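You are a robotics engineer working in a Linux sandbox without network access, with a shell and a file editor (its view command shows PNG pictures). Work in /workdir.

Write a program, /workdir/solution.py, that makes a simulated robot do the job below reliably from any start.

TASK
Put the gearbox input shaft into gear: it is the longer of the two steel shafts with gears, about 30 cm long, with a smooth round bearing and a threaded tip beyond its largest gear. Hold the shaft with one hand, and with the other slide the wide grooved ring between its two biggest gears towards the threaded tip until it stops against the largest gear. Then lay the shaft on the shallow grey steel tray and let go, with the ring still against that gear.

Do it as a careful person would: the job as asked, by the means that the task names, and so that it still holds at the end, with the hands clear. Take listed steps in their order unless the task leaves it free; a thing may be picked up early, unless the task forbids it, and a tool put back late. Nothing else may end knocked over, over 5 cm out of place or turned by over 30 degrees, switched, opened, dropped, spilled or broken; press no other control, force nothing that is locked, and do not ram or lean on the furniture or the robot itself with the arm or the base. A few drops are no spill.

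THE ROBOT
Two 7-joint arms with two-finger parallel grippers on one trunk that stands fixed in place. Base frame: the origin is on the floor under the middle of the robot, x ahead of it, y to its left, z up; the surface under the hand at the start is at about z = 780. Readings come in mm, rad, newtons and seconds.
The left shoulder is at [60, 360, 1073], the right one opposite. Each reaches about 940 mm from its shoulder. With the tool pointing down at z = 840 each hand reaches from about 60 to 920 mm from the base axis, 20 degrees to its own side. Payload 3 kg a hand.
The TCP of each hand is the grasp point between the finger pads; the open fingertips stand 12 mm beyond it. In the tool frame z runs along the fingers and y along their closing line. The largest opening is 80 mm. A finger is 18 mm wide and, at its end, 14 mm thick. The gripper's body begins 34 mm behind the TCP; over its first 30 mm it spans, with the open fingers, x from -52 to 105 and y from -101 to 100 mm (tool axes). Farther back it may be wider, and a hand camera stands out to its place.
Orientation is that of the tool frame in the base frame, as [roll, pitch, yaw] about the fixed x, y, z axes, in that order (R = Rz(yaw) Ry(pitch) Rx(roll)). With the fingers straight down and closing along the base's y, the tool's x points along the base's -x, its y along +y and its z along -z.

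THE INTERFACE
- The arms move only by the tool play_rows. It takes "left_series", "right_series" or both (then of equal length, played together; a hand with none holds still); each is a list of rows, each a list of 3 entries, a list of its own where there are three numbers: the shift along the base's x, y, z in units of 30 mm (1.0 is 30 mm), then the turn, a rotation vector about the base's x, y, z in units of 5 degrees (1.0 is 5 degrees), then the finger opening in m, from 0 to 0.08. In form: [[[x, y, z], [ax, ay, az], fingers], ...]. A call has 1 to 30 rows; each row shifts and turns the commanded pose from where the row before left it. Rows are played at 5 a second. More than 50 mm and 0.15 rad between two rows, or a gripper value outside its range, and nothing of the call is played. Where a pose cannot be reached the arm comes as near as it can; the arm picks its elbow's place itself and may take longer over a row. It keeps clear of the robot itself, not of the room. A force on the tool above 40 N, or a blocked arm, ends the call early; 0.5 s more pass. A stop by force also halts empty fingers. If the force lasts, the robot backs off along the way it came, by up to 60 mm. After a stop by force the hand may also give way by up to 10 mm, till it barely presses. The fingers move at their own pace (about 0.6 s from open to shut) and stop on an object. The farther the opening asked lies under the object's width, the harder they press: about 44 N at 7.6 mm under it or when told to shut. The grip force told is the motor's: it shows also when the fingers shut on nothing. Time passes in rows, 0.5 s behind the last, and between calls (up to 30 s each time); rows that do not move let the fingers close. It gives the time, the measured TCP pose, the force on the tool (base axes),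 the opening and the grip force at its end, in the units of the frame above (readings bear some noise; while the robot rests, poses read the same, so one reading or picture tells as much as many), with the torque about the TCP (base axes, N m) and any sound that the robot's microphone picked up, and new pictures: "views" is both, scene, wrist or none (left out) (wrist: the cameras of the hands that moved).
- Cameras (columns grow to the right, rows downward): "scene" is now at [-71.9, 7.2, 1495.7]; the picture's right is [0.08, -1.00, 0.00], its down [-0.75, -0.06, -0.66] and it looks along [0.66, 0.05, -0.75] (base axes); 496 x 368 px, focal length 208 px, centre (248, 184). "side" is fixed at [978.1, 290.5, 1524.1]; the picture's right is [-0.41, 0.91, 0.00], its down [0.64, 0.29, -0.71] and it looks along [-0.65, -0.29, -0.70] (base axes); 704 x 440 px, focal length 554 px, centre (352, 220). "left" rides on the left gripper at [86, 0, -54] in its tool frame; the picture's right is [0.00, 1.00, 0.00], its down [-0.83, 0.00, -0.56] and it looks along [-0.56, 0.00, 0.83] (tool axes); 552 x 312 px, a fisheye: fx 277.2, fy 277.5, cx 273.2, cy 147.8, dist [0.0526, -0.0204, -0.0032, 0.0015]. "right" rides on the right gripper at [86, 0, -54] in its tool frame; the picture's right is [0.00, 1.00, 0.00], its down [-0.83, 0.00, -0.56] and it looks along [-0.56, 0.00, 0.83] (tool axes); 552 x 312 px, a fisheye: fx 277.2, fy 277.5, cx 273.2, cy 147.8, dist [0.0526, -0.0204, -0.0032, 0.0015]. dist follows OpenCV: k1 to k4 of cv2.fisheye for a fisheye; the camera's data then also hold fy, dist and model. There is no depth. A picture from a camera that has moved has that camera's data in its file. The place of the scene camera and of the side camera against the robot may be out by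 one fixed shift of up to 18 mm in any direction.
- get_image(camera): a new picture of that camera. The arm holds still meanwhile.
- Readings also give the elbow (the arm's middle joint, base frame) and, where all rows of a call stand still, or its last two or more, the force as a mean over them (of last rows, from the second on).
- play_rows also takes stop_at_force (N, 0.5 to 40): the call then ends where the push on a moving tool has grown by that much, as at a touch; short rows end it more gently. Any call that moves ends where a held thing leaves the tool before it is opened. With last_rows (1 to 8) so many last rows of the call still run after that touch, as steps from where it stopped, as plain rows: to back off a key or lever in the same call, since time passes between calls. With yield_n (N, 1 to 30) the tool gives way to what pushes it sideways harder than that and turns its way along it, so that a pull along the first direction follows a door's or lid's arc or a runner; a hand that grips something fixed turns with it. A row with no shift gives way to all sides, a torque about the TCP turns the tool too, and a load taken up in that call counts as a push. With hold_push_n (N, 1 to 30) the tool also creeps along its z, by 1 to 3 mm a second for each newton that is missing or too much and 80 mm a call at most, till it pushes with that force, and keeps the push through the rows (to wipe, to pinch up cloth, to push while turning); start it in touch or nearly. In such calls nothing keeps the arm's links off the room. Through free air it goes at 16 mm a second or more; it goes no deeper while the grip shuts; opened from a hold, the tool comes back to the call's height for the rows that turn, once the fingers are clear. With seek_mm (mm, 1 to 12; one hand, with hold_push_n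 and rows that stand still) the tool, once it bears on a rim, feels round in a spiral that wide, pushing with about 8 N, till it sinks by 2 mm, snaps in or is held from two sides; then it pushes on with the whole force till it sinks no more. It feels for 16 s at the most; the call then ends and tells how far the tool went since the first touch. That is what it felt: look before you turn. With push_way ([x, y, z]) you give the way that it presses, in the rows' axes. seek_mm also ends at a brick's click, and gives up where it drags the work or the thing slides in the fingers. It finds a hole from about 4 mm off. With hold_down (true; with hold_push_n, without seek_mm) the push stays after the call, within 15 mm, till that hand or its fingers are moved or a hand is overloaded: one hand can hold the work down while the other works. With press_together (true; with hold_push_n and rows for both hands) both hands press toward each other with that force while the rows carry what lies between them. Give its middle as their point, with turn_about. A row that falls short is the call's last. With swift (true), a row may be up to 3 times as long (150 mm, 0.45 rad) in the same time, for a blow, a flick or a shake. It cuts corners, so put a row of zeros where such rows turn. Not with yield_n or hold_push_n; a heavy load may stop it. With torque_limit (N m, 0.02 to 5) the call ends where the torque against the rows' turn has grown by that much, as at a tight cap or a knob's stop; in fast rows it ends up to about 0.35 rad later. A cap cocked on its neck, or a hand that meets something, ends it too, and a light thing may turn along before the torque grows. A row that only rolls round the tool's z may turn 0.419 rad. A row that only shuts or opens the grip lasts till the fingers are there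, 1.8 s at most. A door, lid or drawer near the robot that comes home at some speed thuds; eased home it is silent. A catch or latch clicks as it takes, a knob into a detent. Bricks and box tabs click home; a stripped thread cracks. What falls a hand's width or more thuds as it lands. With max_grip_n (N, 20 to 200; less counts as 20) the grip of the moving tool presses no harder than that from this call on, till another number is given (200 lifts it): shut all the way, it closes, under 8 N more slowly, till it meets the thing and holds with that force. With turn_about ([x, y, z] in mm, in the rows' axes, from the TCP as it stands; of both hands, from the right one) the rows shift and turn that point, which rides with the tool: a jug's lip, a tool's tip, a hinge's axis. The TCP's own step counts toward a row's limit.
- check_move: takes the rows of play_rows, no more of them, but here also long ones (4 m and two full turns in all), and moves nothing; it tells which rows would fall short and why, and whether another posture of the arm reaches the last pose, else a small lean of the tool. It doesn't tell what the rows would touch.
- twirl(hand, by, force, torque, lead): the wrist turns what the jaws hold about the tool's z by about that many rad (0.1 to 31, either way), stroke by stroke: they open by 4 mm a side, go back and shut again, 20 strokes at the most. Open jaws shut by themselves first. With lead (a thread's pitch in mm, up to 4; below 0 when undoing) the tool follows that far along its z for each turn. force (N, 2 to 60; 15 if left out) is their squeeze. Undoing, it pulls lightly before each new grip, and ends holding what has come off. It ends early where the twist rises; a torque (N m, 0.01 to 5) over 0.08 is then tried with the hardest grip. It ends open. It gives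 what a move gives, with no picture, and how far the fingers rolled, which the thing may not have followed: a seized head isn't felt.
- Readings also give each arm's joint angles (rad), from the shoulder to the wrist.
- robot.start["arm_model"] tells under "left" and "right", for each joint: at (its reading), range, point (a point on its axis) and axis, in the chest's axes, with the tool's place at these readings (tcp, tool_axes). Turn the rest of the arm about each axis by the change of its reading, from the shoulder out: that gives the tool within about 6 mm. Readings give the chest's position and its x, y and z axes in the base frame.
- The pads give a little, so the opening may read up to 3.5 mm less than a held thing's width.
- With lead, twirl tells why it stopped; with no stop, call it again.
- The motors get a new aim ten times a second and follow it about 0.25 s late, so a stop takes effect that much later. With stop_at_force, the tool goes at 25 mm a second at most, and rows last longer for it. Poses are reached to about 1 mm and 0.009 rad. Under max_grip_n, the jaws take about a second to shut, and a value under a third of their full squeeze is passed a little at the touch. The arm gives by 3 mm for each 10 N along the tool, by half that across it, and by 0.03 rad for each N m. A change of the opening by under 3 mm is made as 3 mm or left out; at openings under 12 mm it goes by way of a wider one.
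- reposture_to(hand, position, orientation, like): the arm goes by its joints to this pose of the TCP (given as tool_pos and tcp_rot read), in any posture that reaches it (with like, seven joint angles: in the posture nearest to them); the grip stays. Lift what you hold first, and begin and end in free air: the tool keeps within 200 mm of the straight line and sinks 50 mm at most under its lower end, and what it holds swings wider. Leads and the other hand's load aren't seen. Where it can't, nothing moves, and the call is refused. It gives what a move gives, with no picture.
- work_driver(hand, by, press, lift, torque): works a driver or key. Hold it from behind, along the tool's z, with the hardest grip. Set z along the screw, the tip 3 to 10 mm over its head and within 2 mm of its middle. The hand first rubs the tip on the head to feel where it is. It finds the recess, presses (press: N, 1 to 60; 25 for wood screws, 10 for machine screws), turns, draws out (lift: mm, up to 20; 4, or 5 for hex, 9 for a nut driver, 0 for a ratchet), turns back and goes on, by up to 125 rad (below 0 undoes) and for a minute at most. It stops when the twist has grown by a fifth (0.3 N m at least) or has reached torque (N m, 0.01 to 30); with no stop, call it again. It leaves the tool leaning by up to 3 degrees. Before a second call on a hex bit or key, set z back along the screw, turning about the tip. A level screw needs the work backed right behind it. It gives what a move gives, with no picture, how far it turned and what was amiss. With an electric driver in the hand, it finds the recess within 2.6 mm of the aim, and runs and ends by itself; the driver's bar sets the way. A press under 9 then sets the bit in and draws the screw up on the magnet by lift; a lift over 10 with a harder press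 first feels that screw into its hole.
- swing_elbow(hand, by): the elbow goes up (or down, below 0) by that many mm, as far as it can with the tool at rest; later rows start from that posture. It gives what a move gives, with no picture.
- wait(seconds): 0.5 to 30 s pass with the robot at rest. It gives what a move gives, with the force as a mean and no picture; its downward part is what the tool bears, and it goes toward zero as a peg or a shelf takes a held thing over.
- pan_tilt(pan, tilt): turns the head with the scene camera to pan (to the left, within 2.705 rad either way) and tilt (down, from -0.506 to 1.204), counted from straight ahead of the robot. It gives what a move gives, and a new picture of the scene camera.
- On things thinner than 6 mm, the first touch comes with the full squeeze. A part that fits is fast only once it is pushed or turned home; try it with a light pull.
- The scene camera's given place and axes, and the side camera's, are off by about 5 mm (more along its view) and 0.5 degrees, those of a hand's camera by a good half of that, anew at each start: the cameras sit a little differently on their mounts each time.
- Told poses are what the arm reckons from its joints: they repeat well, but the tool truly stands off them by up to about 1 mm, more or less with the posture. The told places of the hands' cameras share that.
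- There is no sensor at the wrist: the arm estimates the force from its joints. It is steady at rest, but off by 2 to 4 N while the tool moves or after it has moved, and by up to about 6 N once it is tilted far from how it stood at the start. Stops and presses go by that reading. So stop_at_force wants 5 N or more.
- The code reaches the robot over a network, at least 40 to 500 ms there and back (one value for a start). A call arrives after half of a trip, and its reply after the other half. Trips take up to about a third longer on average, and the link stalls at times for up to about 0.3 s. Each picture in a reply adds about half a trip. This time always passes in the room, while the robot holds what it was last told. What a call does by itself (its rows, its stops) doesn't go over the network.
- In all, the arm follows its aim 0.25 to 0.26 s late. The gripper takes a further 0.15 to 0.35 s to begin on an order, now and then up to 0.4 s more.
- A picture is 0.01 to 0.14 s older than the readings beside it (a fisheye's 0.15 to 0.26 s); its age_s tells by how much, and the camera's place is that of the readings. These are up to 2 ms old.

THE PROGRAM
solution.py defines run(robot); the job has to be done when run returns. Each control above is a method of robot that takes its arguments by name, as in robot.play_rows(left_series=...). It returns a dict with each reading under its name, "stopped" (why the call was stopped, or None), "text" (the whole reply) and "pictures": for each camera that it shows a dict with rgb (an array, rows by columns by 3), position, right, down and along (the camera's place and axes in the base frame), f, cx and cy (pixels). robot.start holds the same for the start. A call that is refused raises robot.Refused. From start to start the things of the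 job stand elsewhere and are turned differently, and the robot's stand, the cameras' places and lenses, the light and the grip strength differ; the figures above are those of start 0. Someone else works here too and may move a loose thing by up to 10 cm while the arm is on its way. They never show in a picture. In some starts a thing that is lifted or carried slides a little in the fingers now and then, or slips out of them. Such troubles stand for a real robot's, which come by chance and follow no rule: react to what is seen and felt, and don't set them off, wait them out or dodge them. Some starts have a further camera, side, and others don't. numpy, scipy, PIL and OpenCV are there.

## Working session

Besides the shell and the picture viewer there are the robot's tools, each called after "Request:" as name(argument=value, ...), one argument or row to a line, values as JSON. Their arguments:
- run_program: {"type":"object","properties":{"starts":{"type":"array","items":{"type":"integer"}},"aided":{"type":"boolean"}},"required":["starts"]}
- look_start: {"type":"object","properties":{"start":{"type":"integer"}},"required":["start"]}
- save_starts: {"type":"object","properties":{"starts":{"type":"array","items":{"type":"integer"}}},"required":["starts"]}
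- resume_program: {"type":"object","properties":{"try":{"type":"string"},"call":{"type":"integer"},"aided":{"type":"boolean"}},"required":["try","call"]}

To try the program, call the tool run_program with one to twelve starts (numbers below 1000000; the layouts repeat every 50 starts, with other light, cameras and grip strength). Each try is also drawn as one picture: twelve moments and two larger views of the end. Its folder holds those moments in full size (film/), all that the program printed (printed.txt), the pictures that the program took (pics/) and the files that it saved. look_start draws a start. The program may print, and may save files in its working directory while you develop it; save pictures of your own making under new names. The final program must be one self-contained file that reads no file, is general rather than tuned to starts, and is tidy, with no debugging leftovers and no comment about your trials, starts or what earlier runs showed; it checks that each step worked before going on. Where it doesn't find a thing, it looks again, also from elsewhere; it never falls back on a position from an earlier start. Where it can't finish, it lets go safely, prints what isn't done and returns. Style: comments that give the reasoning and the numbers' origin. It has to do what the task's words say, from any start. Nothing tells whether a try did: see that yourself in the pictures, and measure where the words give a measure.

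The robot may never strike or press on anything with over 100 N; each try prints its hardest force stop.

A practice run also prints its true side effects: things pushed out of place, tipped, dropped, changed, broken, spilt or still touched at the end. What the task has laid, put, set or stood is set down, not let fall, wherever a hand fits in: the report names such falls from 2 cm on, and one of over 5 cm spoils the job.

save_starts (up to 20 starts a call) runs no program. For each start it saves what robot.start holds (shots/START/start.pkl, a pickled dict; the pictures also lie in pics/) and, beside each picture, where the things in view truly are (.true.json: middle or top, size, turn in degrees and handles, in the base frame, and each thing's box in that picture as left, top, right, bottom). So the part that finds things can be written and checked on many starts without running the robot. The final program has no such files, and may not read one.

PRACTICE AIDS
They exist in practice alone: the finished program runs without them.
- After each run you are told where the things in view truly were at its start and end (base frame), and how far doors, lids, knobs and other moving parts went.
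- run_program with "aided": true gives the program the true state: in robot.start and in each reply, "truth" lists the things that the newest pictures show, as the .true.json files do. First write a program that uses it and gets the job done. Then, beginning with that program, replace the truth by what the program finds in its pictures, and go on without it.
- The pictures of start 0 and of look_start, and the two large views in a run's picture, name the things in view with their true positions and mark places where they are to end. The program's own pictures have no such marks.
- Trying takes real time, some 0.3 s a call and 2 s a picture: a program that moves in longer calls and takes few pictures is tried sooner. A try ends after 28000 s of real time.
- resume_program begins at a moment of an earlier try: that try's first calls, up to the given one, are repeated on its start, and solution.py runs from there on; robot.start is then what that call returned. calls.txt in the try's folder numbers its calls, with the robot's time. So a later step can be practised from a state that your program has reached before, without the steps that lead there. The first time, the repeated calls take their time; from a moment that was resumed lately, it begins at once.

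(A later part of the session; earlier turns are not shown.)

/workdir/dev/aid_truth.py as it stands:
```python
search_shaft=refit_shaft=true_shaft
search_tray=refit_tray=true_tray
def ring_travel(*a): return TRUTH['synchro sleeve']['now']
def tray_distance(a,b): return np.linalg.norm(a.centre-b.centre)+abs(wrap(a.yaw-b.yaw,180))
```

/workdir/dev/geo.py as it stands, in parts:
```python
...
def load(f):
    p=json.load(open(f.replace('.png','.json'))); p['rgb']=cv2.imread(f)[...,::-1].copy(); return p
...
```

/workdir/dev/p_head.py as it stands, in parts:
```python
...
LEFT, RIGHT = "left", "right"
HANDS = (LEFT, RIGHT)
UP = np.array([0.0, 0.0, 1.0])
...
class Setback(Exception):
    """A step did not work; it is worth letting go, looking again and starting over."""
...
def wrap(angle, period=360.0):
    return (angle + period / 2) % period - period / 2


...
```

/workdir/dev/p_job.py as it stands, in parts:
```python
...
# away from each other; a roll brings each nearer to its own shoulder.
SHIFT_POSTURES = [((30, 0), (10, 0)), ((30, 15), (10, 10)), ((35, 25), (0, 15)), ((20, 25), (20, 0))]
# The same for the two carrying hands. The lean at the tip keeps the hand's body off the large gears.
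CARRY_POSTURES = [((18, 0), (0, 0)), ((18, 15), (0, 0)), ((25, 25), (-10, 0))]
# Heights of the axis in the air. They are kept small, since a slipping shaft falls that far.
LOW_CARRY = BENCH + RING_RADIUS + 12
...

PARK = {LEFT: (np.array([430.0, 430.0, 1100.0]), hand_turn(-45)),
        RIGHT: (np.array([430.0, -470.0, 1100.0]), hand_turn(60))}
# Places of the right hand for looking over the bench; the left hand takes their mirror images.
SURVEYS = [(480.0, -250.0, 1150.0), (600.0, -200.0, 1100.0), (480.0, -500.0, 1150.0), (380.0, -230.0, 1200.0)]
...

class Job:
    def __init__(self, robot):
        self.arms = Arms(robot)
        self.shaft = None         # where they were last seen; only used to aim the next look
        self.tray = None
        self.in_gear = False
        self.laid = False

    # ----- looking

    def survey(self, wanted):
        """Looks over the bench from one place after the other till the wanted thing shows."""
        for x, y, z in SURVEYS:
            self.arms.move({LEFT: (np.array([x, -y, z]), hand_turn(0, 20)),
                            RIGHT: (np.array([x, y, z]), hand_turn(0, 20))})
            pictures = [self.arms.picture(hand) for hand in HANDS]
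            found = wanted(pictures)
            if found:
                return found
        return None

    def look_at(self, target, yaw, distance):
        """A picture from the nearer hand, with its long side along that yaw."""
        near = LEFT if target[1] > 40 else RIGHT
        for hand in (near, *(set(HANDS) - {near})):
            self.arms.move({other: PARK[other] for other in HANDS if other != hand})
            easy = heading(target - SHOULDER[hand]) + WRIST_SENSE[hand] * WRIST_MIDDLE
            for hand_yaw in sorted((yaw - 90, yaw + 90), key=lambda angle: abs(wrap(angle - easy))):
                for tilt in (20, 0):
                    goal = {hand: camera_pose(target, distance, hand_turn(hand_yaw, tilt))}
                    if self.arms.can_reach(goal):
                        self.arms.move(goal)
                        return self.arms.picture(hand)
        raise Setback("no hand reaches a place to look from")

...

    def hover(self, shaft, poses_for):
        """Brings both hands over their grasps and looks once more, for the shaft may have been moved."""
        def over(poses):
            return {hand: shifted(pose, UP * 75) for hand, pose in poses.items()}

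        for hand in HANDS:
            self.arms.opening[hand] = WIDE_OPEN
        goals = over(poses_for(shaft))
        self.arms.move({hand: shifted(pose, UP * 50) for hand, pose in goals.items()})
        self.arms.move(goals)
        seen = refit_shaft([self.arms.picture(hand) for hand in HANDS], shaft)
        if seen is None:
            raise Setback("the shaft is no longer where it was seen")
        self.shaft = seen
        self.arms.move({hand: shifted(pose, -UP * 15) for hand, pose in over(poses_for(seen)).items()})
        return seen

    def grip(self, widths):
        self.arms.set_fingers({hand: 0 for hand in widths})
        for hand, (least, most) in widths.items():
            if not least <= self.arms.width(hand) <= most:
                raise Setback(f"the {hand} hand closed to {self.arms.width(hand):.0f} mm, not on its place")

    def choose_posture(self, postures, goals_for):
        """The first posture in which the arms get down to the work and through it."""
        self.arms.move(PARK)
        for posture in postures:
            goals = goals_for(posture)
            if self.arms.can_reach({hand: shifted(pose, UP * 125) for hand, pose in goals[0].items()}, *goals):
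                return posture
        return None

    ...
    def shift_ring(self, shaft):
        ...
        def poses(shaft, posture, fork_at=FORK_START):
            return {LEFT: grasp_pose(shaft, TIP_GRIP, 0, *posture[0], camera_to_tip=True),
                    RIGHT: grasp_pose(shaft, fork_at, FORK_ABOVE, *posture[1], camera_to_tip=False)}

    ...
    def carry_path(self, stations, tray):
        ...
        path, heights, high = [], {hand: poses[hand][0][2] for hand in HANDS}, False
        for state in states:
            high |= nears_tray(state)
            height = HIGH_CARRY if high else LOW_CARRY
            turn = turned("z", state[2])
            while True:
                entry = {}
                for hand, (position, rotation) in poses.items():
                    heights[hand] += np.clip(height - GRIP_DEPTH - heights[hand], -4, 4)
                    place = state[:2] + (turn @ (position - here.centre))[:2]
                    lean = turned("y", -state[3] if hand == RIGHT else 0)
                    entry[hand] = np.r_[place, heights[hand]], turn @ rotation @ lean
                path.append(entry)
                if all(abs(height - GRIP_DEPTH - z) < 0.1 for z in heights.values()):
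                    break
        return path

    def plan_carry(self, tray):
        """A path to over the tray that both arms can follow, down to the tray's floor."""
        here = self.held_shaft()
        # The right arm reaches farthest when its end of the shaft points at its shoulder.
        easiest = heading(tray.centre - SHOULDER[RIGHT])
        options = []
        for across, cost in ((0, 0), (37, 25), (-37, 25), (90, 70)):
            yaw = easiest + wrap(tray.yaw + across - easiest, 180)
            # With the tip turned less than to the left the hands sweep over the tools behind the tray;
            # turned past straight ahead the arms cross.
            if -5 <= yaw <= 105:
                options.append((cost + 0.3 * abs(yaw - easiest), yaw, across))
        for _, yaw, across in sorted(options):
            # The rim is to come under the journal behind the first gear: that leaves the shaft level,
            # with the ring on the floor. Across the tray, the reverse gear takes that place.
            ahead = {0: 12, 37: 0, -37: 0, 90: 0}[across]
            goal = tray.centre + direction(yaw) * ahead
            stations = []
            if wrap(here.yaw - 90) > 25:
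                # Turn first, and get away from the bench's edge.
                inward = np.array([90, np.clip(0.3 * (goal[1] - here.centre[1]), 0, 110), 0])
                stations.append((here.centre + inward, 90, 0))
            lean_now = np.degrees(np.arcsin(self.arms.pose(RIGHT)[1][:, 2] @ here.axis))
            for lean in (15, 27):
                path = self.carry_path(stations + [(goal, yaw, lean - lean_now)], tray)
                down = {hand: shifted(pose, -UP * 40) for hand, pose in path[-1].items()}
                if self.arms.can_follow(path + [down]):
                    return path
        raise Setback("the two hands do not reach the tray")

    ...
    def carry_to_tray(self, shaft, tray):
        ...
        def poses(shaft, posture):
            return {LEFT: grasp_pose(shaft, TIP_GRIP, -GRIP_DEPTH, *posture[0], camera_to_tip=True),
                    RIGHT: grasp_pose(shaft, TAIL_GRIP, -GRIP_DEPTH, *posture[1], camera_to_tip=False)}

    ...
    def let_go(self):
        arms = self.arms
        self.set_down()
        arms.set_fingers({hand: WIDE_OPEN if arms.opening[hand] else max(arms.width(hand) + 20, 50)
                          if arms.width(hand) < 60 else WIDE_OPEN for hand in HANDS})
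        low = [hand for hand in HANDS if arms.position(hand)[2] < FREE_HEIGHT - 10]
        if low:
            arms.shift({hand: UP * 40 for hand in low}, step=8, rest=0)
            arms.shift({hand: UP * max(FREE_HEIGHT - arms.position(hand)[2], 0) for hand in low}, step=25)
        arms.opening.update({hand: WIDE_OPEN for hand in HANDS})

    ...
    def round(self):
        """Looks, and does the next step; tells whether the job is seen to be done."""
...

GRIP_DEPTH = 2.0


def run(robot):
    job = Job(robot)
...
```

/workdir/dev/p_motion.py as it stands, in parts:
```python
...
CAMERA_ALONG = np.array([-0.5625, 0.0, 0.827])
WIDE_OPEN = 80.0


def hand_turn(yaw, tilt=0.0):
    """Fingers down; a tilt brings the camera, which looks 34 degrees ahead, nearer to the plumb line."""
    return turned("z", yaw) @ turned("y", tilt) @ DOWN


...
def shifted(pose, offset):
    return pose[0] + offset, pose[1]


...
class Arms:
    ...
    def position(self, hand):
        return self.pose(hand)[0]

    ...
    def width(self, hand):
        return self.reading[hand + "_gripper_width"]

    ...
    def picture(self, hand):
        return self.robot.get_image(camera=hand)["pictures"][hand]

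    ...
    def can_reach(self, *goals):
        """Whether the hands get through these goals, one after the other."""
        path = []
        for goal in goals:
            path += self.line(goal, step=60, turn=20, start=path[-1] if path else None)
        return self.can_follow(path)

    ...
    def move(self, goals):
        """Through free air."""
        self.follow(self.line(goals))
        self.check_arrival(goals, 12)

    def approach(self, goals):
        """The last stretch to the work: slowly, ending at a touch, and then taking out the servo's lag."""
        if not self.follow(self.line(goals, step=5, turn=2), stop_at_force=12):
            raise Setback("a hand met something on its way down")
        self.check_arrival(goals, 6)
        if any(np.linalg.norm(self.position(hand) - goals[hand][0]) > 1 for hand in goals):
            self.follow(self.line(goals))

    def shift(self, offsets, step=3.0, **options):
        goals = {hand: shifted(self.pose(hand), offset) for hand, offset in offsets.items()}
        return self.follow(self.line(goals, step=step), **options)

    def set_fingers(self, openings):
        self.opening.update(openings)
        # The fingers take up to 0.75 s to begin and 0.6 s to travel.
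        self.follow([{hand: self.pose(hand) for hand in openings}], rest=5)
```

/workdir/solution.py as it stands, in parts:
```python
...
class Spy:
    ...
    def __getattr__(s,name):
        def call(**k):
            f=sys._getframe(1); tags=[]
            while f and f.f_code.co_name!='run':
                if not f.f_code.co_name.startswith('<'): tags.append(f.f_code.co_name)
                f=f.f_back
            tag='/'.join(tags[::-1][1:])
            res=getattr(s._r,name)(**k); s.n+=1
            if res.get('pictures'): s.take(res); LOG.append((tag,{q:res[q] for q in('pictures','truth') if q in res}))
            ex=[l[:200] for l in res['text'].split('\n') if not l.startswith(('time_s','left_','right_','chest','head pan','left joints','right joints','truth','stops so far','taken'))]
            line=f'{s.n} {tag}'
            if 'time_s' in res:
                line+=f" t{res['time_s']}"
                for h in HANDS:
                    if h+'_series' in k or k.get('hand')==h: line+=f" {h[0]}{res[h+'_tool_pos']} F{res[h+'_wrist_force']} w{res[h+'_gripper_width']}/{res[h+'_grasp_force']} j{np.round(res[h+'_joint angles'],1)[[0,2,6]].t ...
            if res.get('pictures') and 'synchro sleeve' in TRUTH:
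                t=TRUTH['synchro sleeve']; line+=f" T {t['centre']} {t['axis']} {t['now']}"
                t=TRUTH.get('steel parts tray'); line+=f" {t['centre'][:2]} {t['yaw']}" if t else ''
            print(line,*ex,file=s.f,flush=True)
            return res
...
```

View /workdir/my/z.png

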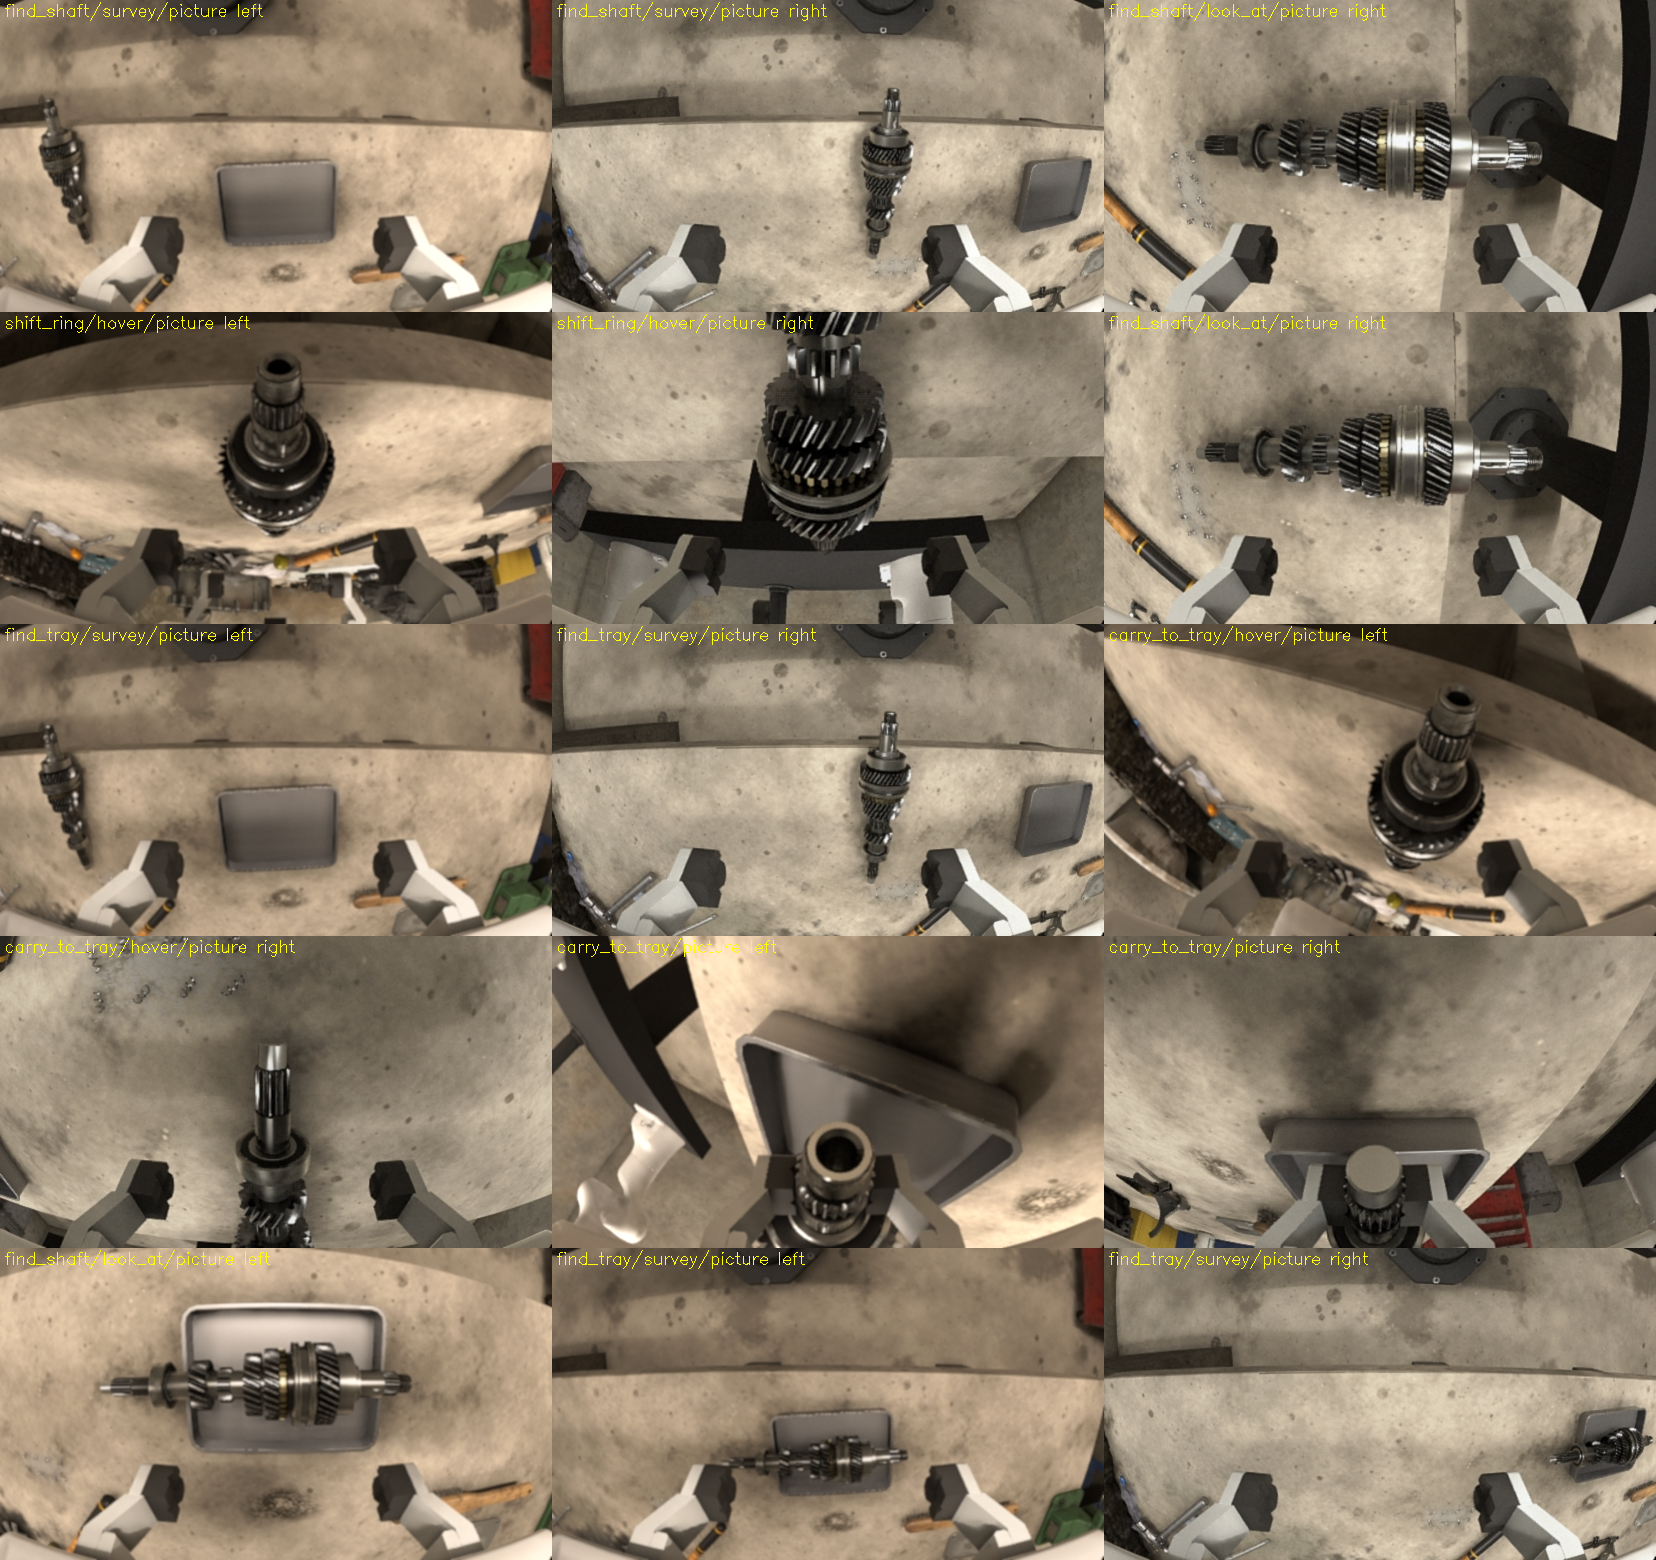

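```bash
cd /workdir; cat runs/017_start31/printed.txt | cut -c1-300 | head -30; cat dev/e11.py; grep -v "push_ring\|set_down" runs/016_start31/trace.txt | cut -c1-330 | head -40; python - <<'E'
import pickle
s=pickle.load(open('shots/0/start.pkl','rb'))
for h in ('left','right'):
    for j in s['arm_model'][h]['joints'] if 'joints' in s['arm_model'][h] else [s['arm_model'][h]]: print(h,j)
E
```

```text
[[0.625, 0.592, 0.36, 1.977, -0.661, 0.581, 1.429], [2.527, -1.267, -1.963, 1.669, -1.178, 1.236, -2.206]] [[238.1, 196.1, 1291.8], [358.1, -477.0, 1137.0]] [[415.0, -153.0, 827.2], [666.5, -162.7, 795.9]]
[[0.623, 0.59, 0.36, 1.979, -0.663, 0.576, 1.431], [2.834, -0.88, -2.447, 1.723, -0.627, 0.908, -2.436]] [[238.0, 196.0, 1292.9], [346.0, -395.0, 1226.0]] [[415.0, -152.7, 827.2], [666.6, -163.0, 795.6]]
6.0]
right hand out of reach, approached as far as the arm can: row 1
chest position: [-0.0, 0.1, 1073.1]
chest axes: [[1.0, 0.0, 0.0], [0.0, 1.0, 0.0], [0.0, 0.0, 1.0]]
head pan, tilt: [0.131, 0.846]
the two hands do not reach the tray
def run(robot):
    robot=Spy(robot); job=Job(robot); A=job.arms; A.opening={LEFT:0,RIGHT:0}
    A.picture(LEFT); tray=Tray(np.array([696.,300,808]),2.0)
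    show=lambda: print([A.reading[h+'_joint angles'] for h in HANDS],[A.reading[h+'_elbow'] for h in HANDS],[A.reading[h+'_tool_pos'] for h in HANDS])
    show()
    A.reading=robot.swing_elbow(hand='right',by=200); show(); print(A.reading['text'][-200:])
    try: path=job.plan_carry(tray)
    except Setback as e: print(e); return
    for i in range(0,len(path),15):
        A.follow(path[i:i+15]); show()
1 find_shaft/survey/move/follow t2.1 l[480.0, 250.9, 1149.9] F[0.6, 0.2, -1.8] w80.0/0.1 j0.2 r[479.7, -250.2, 1150.0] F[-1.8, -0.2, -1.1] w80.0/0.0 j0.2
2 find_shaft/survey/picture T [496.0, -152.0, 820.0] [-0.99, 0.02, 0.12] 0.0 [696.0, 300.0] 2.0
3 find_shaft/survey/picture T [496.0, -152.0, 820.0] [-0.99, 0.02, 0.12] 0.0 [696.0, 300.0] 2.0
4 find_shaft/look_at/move/follow t5.8 l[430.3, 429.5, 1100.1] F[0.7, 1.2, 0.8] w80.0/0.0 j-0.8
5 find_shaft/look_at/can_reach/can_follow every row is in reach
6 find_shaft/look_at/move/follow t10.0 r[516.0, -146.3, 954.6] F[-1.4, -0.4, -1.9] w80.0/0.0 j-0.8
7 find_shaft/look_at/picture T [496.0, -152.0, 820.0] [-0.99, 0.02, 0.12] 0.0 [696.0, 300.0] 2.0
8 shift_ring/choose_posture/move/follow t13.6 l[429.8, 430.9, 1100.7] F[1.3, 2.0, 0.3] w80.0/0.0 j-0.8 r[429.6, -470.7, 1100.6] F[-1.1, -2.0, -2.1] w80.0/0.1 j-1.2
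9 shift_ring/choose_posture/can_reach/can_follow every row is in reach
10 shift_ring/hover/move/follow t18.7 l[416.9, -150.8, 954.0] F[0.0, 1.5, 1.0] w80.0/0.2 j1.6 r[527.3, -151.3, 950.7] F[-1.3, 1.4, -2.4] w80.0/0.0 j-2.8
11 shift_ring/hover/move/follow t20.3 l[417.5, -150.0, 904.9] F[-0.1, -0.2, -0.4] w80.0/0.0 j1.7 r[527.2, -152.7, 900.1] F[-2.1, -0.8, 0.2] w80.0/0.0 j-2.9
12 shift_ring/hover/picture T [496.0, -152.0, 820.0] [-0.99, 0.02, 0.12] 0.0 [696.0, 300.0] 2.0
13 shift_ring/hover/picture T [496.0, -152.0, 820.0] [-0.99, 0.02, 0.12] 0.0 [696.0, 300.0] 2.0
14 shift_ring/hover/move/follow t22.6 l[417.8, -150.9, 890.1] F[-1.0, -0.9, 2.1] w80.0/0.0 j1.7 r[526.6, -152.6, 885.5] F[0.4, -1.0, -0.7] w80.0/0.0 j-2.9
15 shift_ring/approach/follow t26.5 l[417.5, -150.6, 828.9] F[-0.2, 1.1, 1.6] w80.0/0.1 j1.8
16 shift_ring/grip/set_fingers/follow t29.0 l[417.5, -150.7, 829.0] F[-0.5, 0.5, 1.6] w26.4/37.1 j1.8
17 shift_ring/shift/follow t30.7 l[417.9, -150.6, 831.3] F[-1.0, 0.1, -10.1] w26.4/36.2 j1.8
18 shift_ring/approach/follow t34.3 r[527.1, -152.9, 827.9] F[-1.4, 0.4, -1.3] w80.0/0.0 j-2.9
19 shift_ring/grip/set_fingers/follow t36.7 r[526.6, -152.8, 828.0] F[-1.9, -0.9, -1.5] w63.6/37.7 j-2.9
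20 shift_ring/set_fingers/follow t39.2 r[526.7, -152.8, 827.9] F[-1.4, -0.9, -1.6] w70.7/0.1 j-2.9
36 shift_ring/let_go/set_fingers/follow t71.0 l[416.1, -152.1, 829.3] F[-0.6, 0.4, -0.8] w50.2/0.0 j1.8 r[510.3, -153.4, 829.8] F[-0.9, 2.8, 0.0] w79.6/0.1 j-3.1
37 shift_ring/let_go/shift/follow t73.0 l[417.4, -150.6, 866.8] F[-1.2, 0.8, 1.3] w50.2/0.1 j1.7 r[509.7, -153.5, 869.8] F[-1.7, 0.7, -1.8] w79.6/0.1 j-3.0
38 shift_ring/let_go/shift/follow t75.0 l[417.6, -150.5, 949.6] F[-0.6, 0.3, -1.5] w50.2/0.0 j1.6 r[509.9, -153.8, 949.9] F[-0.7, 0.0, -1.3] w79.6/0.0 j-2.9
39 find_shaft/look_at/move/follow t79.2 l[429.4, 429.4, 1099.9] F[-0.3, 0.7, -0.1] w80.0/0.0 j-0.8
40 find_shaft/look_at/can_reach/can_follow every row is in reach
41 find_shaft/look_at/move/follow t83.5 r[515.2, -144.8, 955.3] F[-1.2, -0.7, -1.7] w79.6/0.0 j-0.9
42 find_shaft/look_at/picture T [489.0, -156.0, 820.0] [-0.99, 0.04, 0.12] 5.0 [696.0, 300.0] 2.0
43 find_tray/survey/move/follow t87.8 l[480.3, 249.8, 1150.9] F[0.0, 0.8, 1.0] w80.0/0.1 j0.2 r[480.5, -250.4, 1150.9] F[-1.8, 0.7, -0.1] w79.6/0.1 j0.4
44 find_tray/survey/picture T [489.0, -156.0, 820.0] [-0.99, 0.04, 0.12] 5.0 [696.0, 300.0] 2.0
45 find_tray/survey/picture T [489.0, -156.0, 820.0] [-0.99, 0.04, 0.12] 5.0 [696.0, 300.0] 2.0
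46 carry_to_tray/choose_posture/move/follow t91.8 l[430.6, 430.1, 1100.1] F[-1.5, -0.1, 0.9] w80.0/0.0 j-0.8 r[430.0, -470.5, 1099.5] F[-1.6, 0.8, -0.8] w79.6/0.1 j-0.7
47 carry_to_tray/choose_posture/can_reach/can_follow every row is in reach
48 carry_to_tray/hover/move/follow t96.7 l[415.2, -152.8, 951.3] F[-0.6, -0.2, -0.8] w80.0/0.2 j1.3 r[666.2, -162.5, 921.5] F[-1.4, 0.0, -2.0] w79.6/0.0 j-2.2
49 carry_to_tray/hover/move/follow t98.4 l[415.6, -153.2, 902.5] F[-2.3, 0.9, -0.2] w80.0/0.1 j1.3 r[666.2, -163.3, 870.7] F[-2.8, 0.8, -1.1] w79.6/0.1 j-2.2
50 carry_to_tray/hover/picture T [489.0, -156.0, 820.0] [-0.99, 0.04, 0.12] 5.0 [696.0, 300.0] 2.0
51 carry_to_tray/hover/picture T [489.0, -156.0, 820.0] [-0.99, 0.04, 0.12] 5.0 [696.0, 300.0] 2.0
52 carry_to_tray/hover/move/follow t100.5 l[415.1, -152.5, 886.8] F[0.2, 1.4, -0.2] w80.0/0.1 j1.4 r[666.4, -163.0, 857.0] F[-2.0, 1.6, -3.1] w79.6/0.1 j-2.2
53 carry_to_tray/set_fingers/follow t102.9 l[414.9, -152.6, 886.7] F[0.5, 1.1, 0.6] w65.9/0.1 j1.4 r[666.4, -162.9, 857.1] F[-2.0, 1.6, -3.1] w59.7/0.0 j-2.2
54 carry_to_tray/approach/follow t106.8 l[415.0, -152.9, 827.2] F[-0.7, 1.9, 0.7] w65.9/0.1 j1.4 r[666.5, -162.7, 795.8] F[-1.7, -0.7, -2.0] w59.7/0.0 j-2.2
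55 carry_to_tray/grip/set_fingers/follow t109.4 l[415.0, -153.1, 827.3] F[-0.7, 1.4, 1.0] w26.4/36.8 j1.4 r[666.5, -162.7, 795.9] F[-1.1, -0.3, -1.8] w17.9/36.7 j-2.2
left {'at': [0.13614, -0.12828, 0.11816, 2.23996, 0.01763, 1.02817, 0.24365], 'range': [[-2.86234, 2.86234], [-1.72788, 1.72788], [-2.86234, 2.86234], [0.10472, 3.03687], [-2.86234, 2.86234], [-0.57596, 3.12414], [-3.64774, 2.07694]], 'point': [[60.0, 360.0, 0.0], [60.0, 360.0, 0.0], [20.0, 365.5, 313.4], [99.1, 344.8, 323.9], [459.3, 253.6, 196.5], [459.3, 253.6, 196.5], [544.8, 232.3, 89.6]], 'axis': [[0.0, 0.0, -1.0], [0.1357, 0.9908, 0.0], [0.1267, -0.0174, -0.9918], [0.2506, 0.968, 0.0151], [-0.8314, 0.2072, 0.5157], [0.2419, 0.9703, 0.0], [-0.0008, 0.0002, 1.0]], 'slides': [False, False, False, False, False, False, False], 'tcp': [544.9, 232.2, -10.4], 'tool_axes': [[-1.0, 0.0006, -0.0008], [0.0006, 1.0, -0.0002], [0.0008, -0.0002, -1.0]]}
right {'at': [0.10489, -0.30596, 0.09285, 2.24851, 0.03054, 1.19817, 0.18274], 'range': [[-2.86234, 2.86234], [-1.72788, 1.72788], [-2.86234, 2.86234], [0.10472, 3.03687], [-2.86234, 2.86234], [-0.57596, 3.12414], [-3.64774, 2.07694]], 'point': [[60.0, -360.0, 0.0], [60.0, -360.0, 0.0], [-34.6, -370.0, 301.3], [42.5, -354.2, 326.1], [423.2, -281.3, 263.0], [423.2, -281.3, 263.0], [509.7, -265.3, 156.0]], 'axis': [[0.0, 0.0, 1.0], [-0.1048, 0.9945, 0.0], [-0.2995, -0.0316, 0.9536], [-0.1922, 0.981, -0.0279], [0.9158, 0.1691, -0.3643], [-0.1814, 0.9834, 0.0005], [-0.0003, 0.0004, -1.0]], 'slides': [False, False, False, False, False, False, False], 'tcp': [509.7, -265.3, 56.0], 'tool_axes': [[-1.0, 0.0004, 0.0003], [0.0004, 1.0, 0.0004], [-0.0003, 0.0004, -1.0]]}
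```

View /workdir/start0/pics/000_side.png

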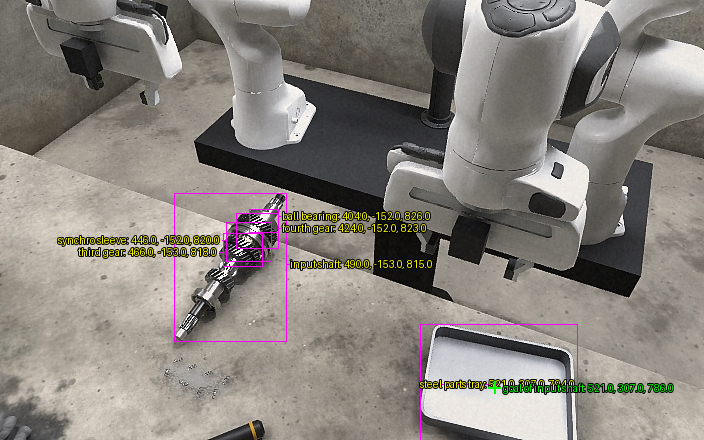

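View /workdir/start0/pics/000_scene.png

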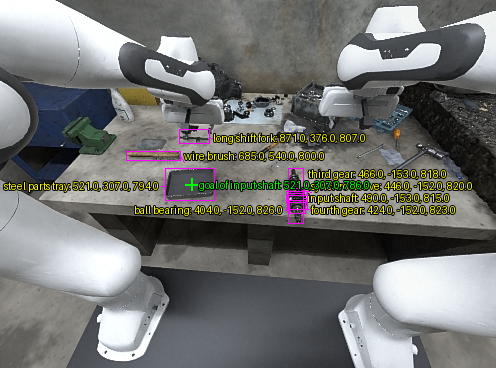

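```bash
cd /workdir; python - <<'E'
import re
m=open('dev/p_motion.py').read()
m=m.replace('''WIDE_OPEN = 80.0
''','''WIDE_OPEN = 80.0
OUTWARD = {LEFT: np.array([0.0, 1.0, 0.0]), RIGHT: np.array([0.0, -1.0, 0.0])}
# At rest the hands are high and to the sides, with the elbows up and the wrists in mid range.
PARK_AT = {LEFT: [450.0, 430.0, 1100.0], RIGHT: [450.0, -430.0, 1100.0]}
PARK_YAW = {LEFT: -35.0, RIGHT: 35.0}
PARK_JOINTS = np.array([-0.18, -0.45, 0.0, 2.45, 0.0, 1.15, -0.79])
''')
m=m.replace('''    def approach(self, goals):''','''    def park(self):
        """Straight moves let the elbows wander off; going to rest by the joints brings them back."""
        if np.linalg.norm(self.position(LEFT) - self.position(RIGHT)) < 400:
            # Apart before turning, or one hand's camera sweeps into the other hand.
            self.shift({hand: OUTWARD[hand] * 120 + UP * 30 for hand in HANDS}, step=40)
        for hand in HANDS:
            if np.abs(self.reading[hand + "_joint angles"] - PARK_JOINTS).max() > 0.2:
                orientation = Rotation.from_matrix(hand_turn(PARK_YAW[hand])).as_euler("xyz")
                self.reading = self.robot.reposture_to(hand=hand, position=PARK_AT[hand],
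                                                       orientation=orientation.tolist(), like=PARK_JOINTS.tolist())

    def approach(self, goals):''')
open('dev/p_motion.py','w').write(m)

j=open('dev/p_job.py').read()
j=j.replace('''PARK = {LEFT: (np.array([430.0, 430.0, 1100.0]), hand_turn(-45)),
        RIGHT: (np.array([430.0, -470.0, 1100.0]), hand_turn(60))}
''','')
j=j.replace('''        for x, y, z in SURVEYS:
            self.arms.move(''','''        for x, y, z in SURVEYS:
            self.arms.park()
            self.arms.move(''')
j=j.replace('''        for hand in (near, *(set(HANDS) - {near})):
            self.arms.move({other: PARK[other] for other in HANDS if other != hand})
''','''        self.arms.park()
        for hand in (near, *(set(HANDS) - {near})):
''')
old=j[j.index('    def hover(self, shaft, poses_for):'):j.index('    def grip(self, widths):')]
new='''    def hover(self, shaft, poses_for):
        """Brings both hands over their grasps and looks once more, for the shaft may have been moved."""
        for goals in way_in(poses_for(shaft)):
            self.arms.move(goals)
        seen = refit_shaft([self.arms.picture(hand) for hand in HANDS], shaft)
        if seen is None:
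            raise Setback("the shaft is no longer where it was seen")
        self.shaft = seen
        self.arms.move({hand: shifted(pose, UP * 60) for hand, pose in poses_for(seen).items()})
        return seen

'''
j=j.replace(old,new)
j=j.replace('''        self.arms.move(PARK)
        for posture in postures:
            goals = goals_for(posture)
            if self.arms.can_reach({hand: shifted(pose, UP * 125) for hand, pose in goals[0].items()}, *goals):''','''        self.arms.park()
        for posture in postures:
            goals = goals_for(posture)
            if self.arms.can_reach(*way_in(goals[0]), *goals):''')
j=j.replace('''class Job:
''','''def way_in(grasps):
    """The hands turn while they are still apart, and then come together over their grasps."""
    return [{hand: shifted(pose, UP * 150 + OUTWARD[hand] * 90) for hand, pose in grasps.items()},
            {hand: shifted(pose, UP * 85) for hand, pose in grasps.items()}]


class Job:
''')
old=j[j.index('        options = []\n'):j.index('            goal = tray.centre')]
new='''        for across, ahead in LAYS:
            yaw = easiest + wrap(tray.yaw + across - easiest, 180)
            # With the tip turned less than to the left the hands sweep over the tools behind the tray;
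            # turned past straight ahead the arms cross.
            if not -5 <= yaw <= 105:
                continue
'''
j=j.replace(old,new)
j=j.replace('''# Heights of the axis''','''# Ways to lay the shaft, best first: (its angle to the tray's long sides, how far the ring lies beyond
# the tray's middle). They bring the rim under thin parts of the shaft, but not under the left fingers.
LAYS = [(0, 8), (12, 8), (-12, 8), (90, 12), (37, 0), (-37, 0)]
# Heights of the axis''')
j=j.replace('-GRIP_DEPTH, *posture','0, *posture').replace(' - GRIP_DEPTH','').replace('''GRIP_DEPTH = 2.0


''','')
j=j.replace("SHIFT_POSTURES = [((30, 0), (10, 0)), ((30, 15), (10, 10)),","SHIFT_POSTURES = [((30, 15), (10, 10)), ((30, 0), (10, 0)),")
j=j.replace("CARRY_POSTURES = [((18, 0), (0, 0)), ((18, 15), (0, 0)),","CARRY_POSTURES = [((18, 0), (0, 0)), ((18, 15), (0, 0)),")
j=j.replace('''        arms.set_fingers({hand: WIDE_OPEN if arms.opening[hand] else max(arms.width(hand) + 20, 50)
                          if arms.width(hand) < 60 else WIDE_OPEN for hand in HANDS})
''','''        # No wider than needed, so that the fingers stay clear of the tray's rim.
        arms.set_fingers({hand: float(np.clip(arms.width(hand) + 20, 50, WIDE_OPEN)) for hand in HANDS})
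''')
open('dev/p_job.py','w').write(j)
a=open('dev/aid.py').read()
a=a.replace("j{np.round(res[h+'_joint angles'],1)[[0,2,6]].tolist()}","j{np.round(res[h+'_joint angles'],2 if name=='reposture_to' else 1).tolist()}")
open('dev/aid.py','w').write(a)
E
grep -n "GRIP_DEPTH\|PARK" dev/p_job.py; cat > dev/mk.sh <<'E'
#!/bin/bash
# mk.sh truth | spy | final
cd /workdir
case $1 in
truth) cat dev/p_head.py dev/p_motion.py dev/p_job.py dev/aid.py dev/aid_truth.py > solution.py;;
spy) cat dev/p_head.py dev/p_vision.py dev/p_motion.py dev/p_job.py dev/aid.py $2 > solution.py;;
final) cat dev/p_head.py dev/p_vision.py dev/p_motion.py dev/p_job.py > solution.py;;
esac
python -m py_compile solution.py
E
chmod +x dev/mk.sh; dev/mk.sh truth
```

```text
(no output)
```

Request:
run_program(
  starts=[20,30,31],
  aided=true,
)

```text
start 20: the program ran to its end; ended at 162 s after 89 calls; force stops 0; side effects: none; picture: runs/018_start20/film.png
truly, at the start (base frame, mm): input shaft middle [540.0, -103.0, 815.0], turned -90.0 degrees; synchro sleeve middle [496.0, -103.0, 820.0], slid to 0.0 (shut -5.0, open 5.0); steel parts tray middle [697.0, 317.0, 794.0], turned -94.0 degrees; third gear middle [516.0, -103.0, 818.0], turned to 0.2 degrees (shut 0.0, open 360.0); fourth gear middle [474.0, -102.0, 823.0], turned to 0.5 degrees (shut 0.0, open 360.0); ball bearing middle [454.0, -102.0, 826.0], turned -90.0 degrees; spacer collar middle [442.0, -101.0, 827.0], turned -90.0 degrees
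truly, at the end (base frame, mm): input shaft middle [693.0, 280.0, 822.0], turned 176.0 degrees; synchro sleeve middle [696.0, 329.0, 823.0], slid to 5.0 (shut -5.0, open 5.0); steel parts tray middle [697.0, 317.0, 794.0], turned -94.0 degrees; third gear middle [695.0, 305.0, 822.0], turned to 5.3 degrees (shut 0.0, open 360.0); fourth gear middle [697.0, 346.0, 823.0], turned to 2.1 degrees (shut 0.0, open 360.0); ball bearing middle [699.0, 367.0, 823.0], turned 176.0 degrees; spacer collar middle [699.0, 379.0, 823.0], turned 176.0 degrees
truly, parts that move: synchro sleeve slides from -5 (shut) to 5 (open) mm: 0 at the start, 0 to 5 on the way, 5 at the end; third gear turns from 0 (shut) to 360 (open) degrees: 0.2 at the start, 0.2 to 5.4 on the way, 5.3 at the end; fourth gear turns from 0 (shut) to 360 (open) degrees: 0.5 at the start, 0.5 to 3.2 on the way, 2.1 at the end
Done: the shaft lies on the tray with the ring against the largest gear.

start 30: the program ran to its end; ended at 164 s after 91 calls; force stops 0; side effects: none; picture: runs/018_start30/film.png
truly, at the start (base frame, mm): input shaft middle [540.0, -103.0, 815.0], turned -90.0 degrees; synchro sleeve middle [496.0, -102.0, 820.0], slid to 0.0 (shut -5.0, open 5.0); steel parts tray middle [613.0, 354.0, 794.0], turned 84.0 degrees; fourth gear middle [474.0, -102.0, 823.0], turned to 0.5 degrees (shut 0.0, open 360.0); third gear middle [516.0, -103.0, 818.0], turned to 0.2 degrees (shut 0.0, open 360.0); ball bearing middle [454.0, -102.0, 826.0], turned -90.0 degrees; spacer collar middle [442.0, -101.0, 827.0], turned -90.0 degrees
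truly, at the end (base frame, mm): input shaft middle [607.0, 319.0, 822.0], turned 174.0 degrees; synchro sleeve middle [612.0, 368.0, 823.0], slid to 5.0 (shut -5.0, open 5.0); steel parts tray middle [613.0, 354.0, 794.0], turned 84.0 degrees; third gear middle [610.0, 344.0, 822.0], turned to -4.7 degrees (shut 0.0, open 360.0); fourth gear middle [614.0, 385.0, 823.0], turned to 2.3 degrees (shut 0.0, open 360.0); ball bearing middle [616.0, 406.0, 823.0], turned 174.0 degrees
truly, parts that move: synchro sleeve slides from -5 (shut) to 5 (open) mm: 0 at the start, 0 to 5 on the way, 5 at the end; fourth gear turns from 0 (shut) to 360 (open) degrees: 0.5 at the start, 0.5 to 3.1 on the way, 2.3 at the end; third gear turns from 0 (shut) to 360 (open) degrees: 0.2 at the start, -4.7 to 0.3 on the way, -4.7 at the end
Done: the shaft lies on the tray with the ring against the largest gear.

start 31: the program ran to its end; ended at 187 s after 91 calls; force stops 0; side effects: none; picture: runs/018_start31/film.png
truly, at the start (base frame, mm): input shaft middle [540.0, -153.0, 815.0], turned -90.0 degrees; synchro sleeve middle [496.0, -152.0, 820.0], slid to 0.0 (shut -5.0, open 5.0); steel parts tray middle [696.0, 300.0, 794.0], turned 2.0 degrees; third gear middle [516.0, -153.0, 818.0], turned to 0.2 degrees (shut 0.0, open 360.0); fourth gear middle [474.0, -152.0, 823.0], turned to 0.5 degrees (shut 0.0, open 360.0); ball bearing middle [454.0, -152.0, 826.0], turned -90.0 degrees; spacer collar middle [442.0, -151.0, 827.0], turned -90.0 degrees; soft-faced mallet middle [857.0, -49.0, 795.0], turned -131.0 degrees; dark oily rag middle [945.0, -275.0, 791.0], its own corners [[927.0, -257.0, 780.0], [907.0, -315.0, 799.0], [910.0,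 -320.0, 789.0], [1020.0, -250.0, 782.0]], 45% lying open
truly, at the end (base frame, mm): input shaft middle [662.0, 300.0, 822.0], turned 93.0 degrees; synchro sleeve middle [711.0, 303.0, 823.0], slid to 5.0 (shut -5.0, open 5.0); steel parts tray middle [696.0, 300.0, 794.0], turned 2.0 degrees; third gear middle [686.0, 302.0, 822.0], turned to -5.1 degrees (shut 0.0, open 360.0); fourth gear middle [728.0, 303.0, 823.0], turned to 1.9 degrees (shut 0.0, open 360.0); ball bearing middle [748.0, 304.0, 823.0], turned 93.0 degrees
truly, parts that move: synchro sleeve slides from -5 (shut) to 5 (open) mm: 0 at the start, 0 to 5 on the way, 5 at the end; third gear turns from 0 (shut) to 360 (open) degrees: 0.2 at the start, -5.1 to 0.4 on the way, -5.1 at the end; fourth gear turns from 0 (shut) to 360 (open) degrees: 0.5 at the start, 0.5 to 2.6 on the way, 1.9 at the end
Done: the shaft lies on the tray with the ring against the largest gear.
```

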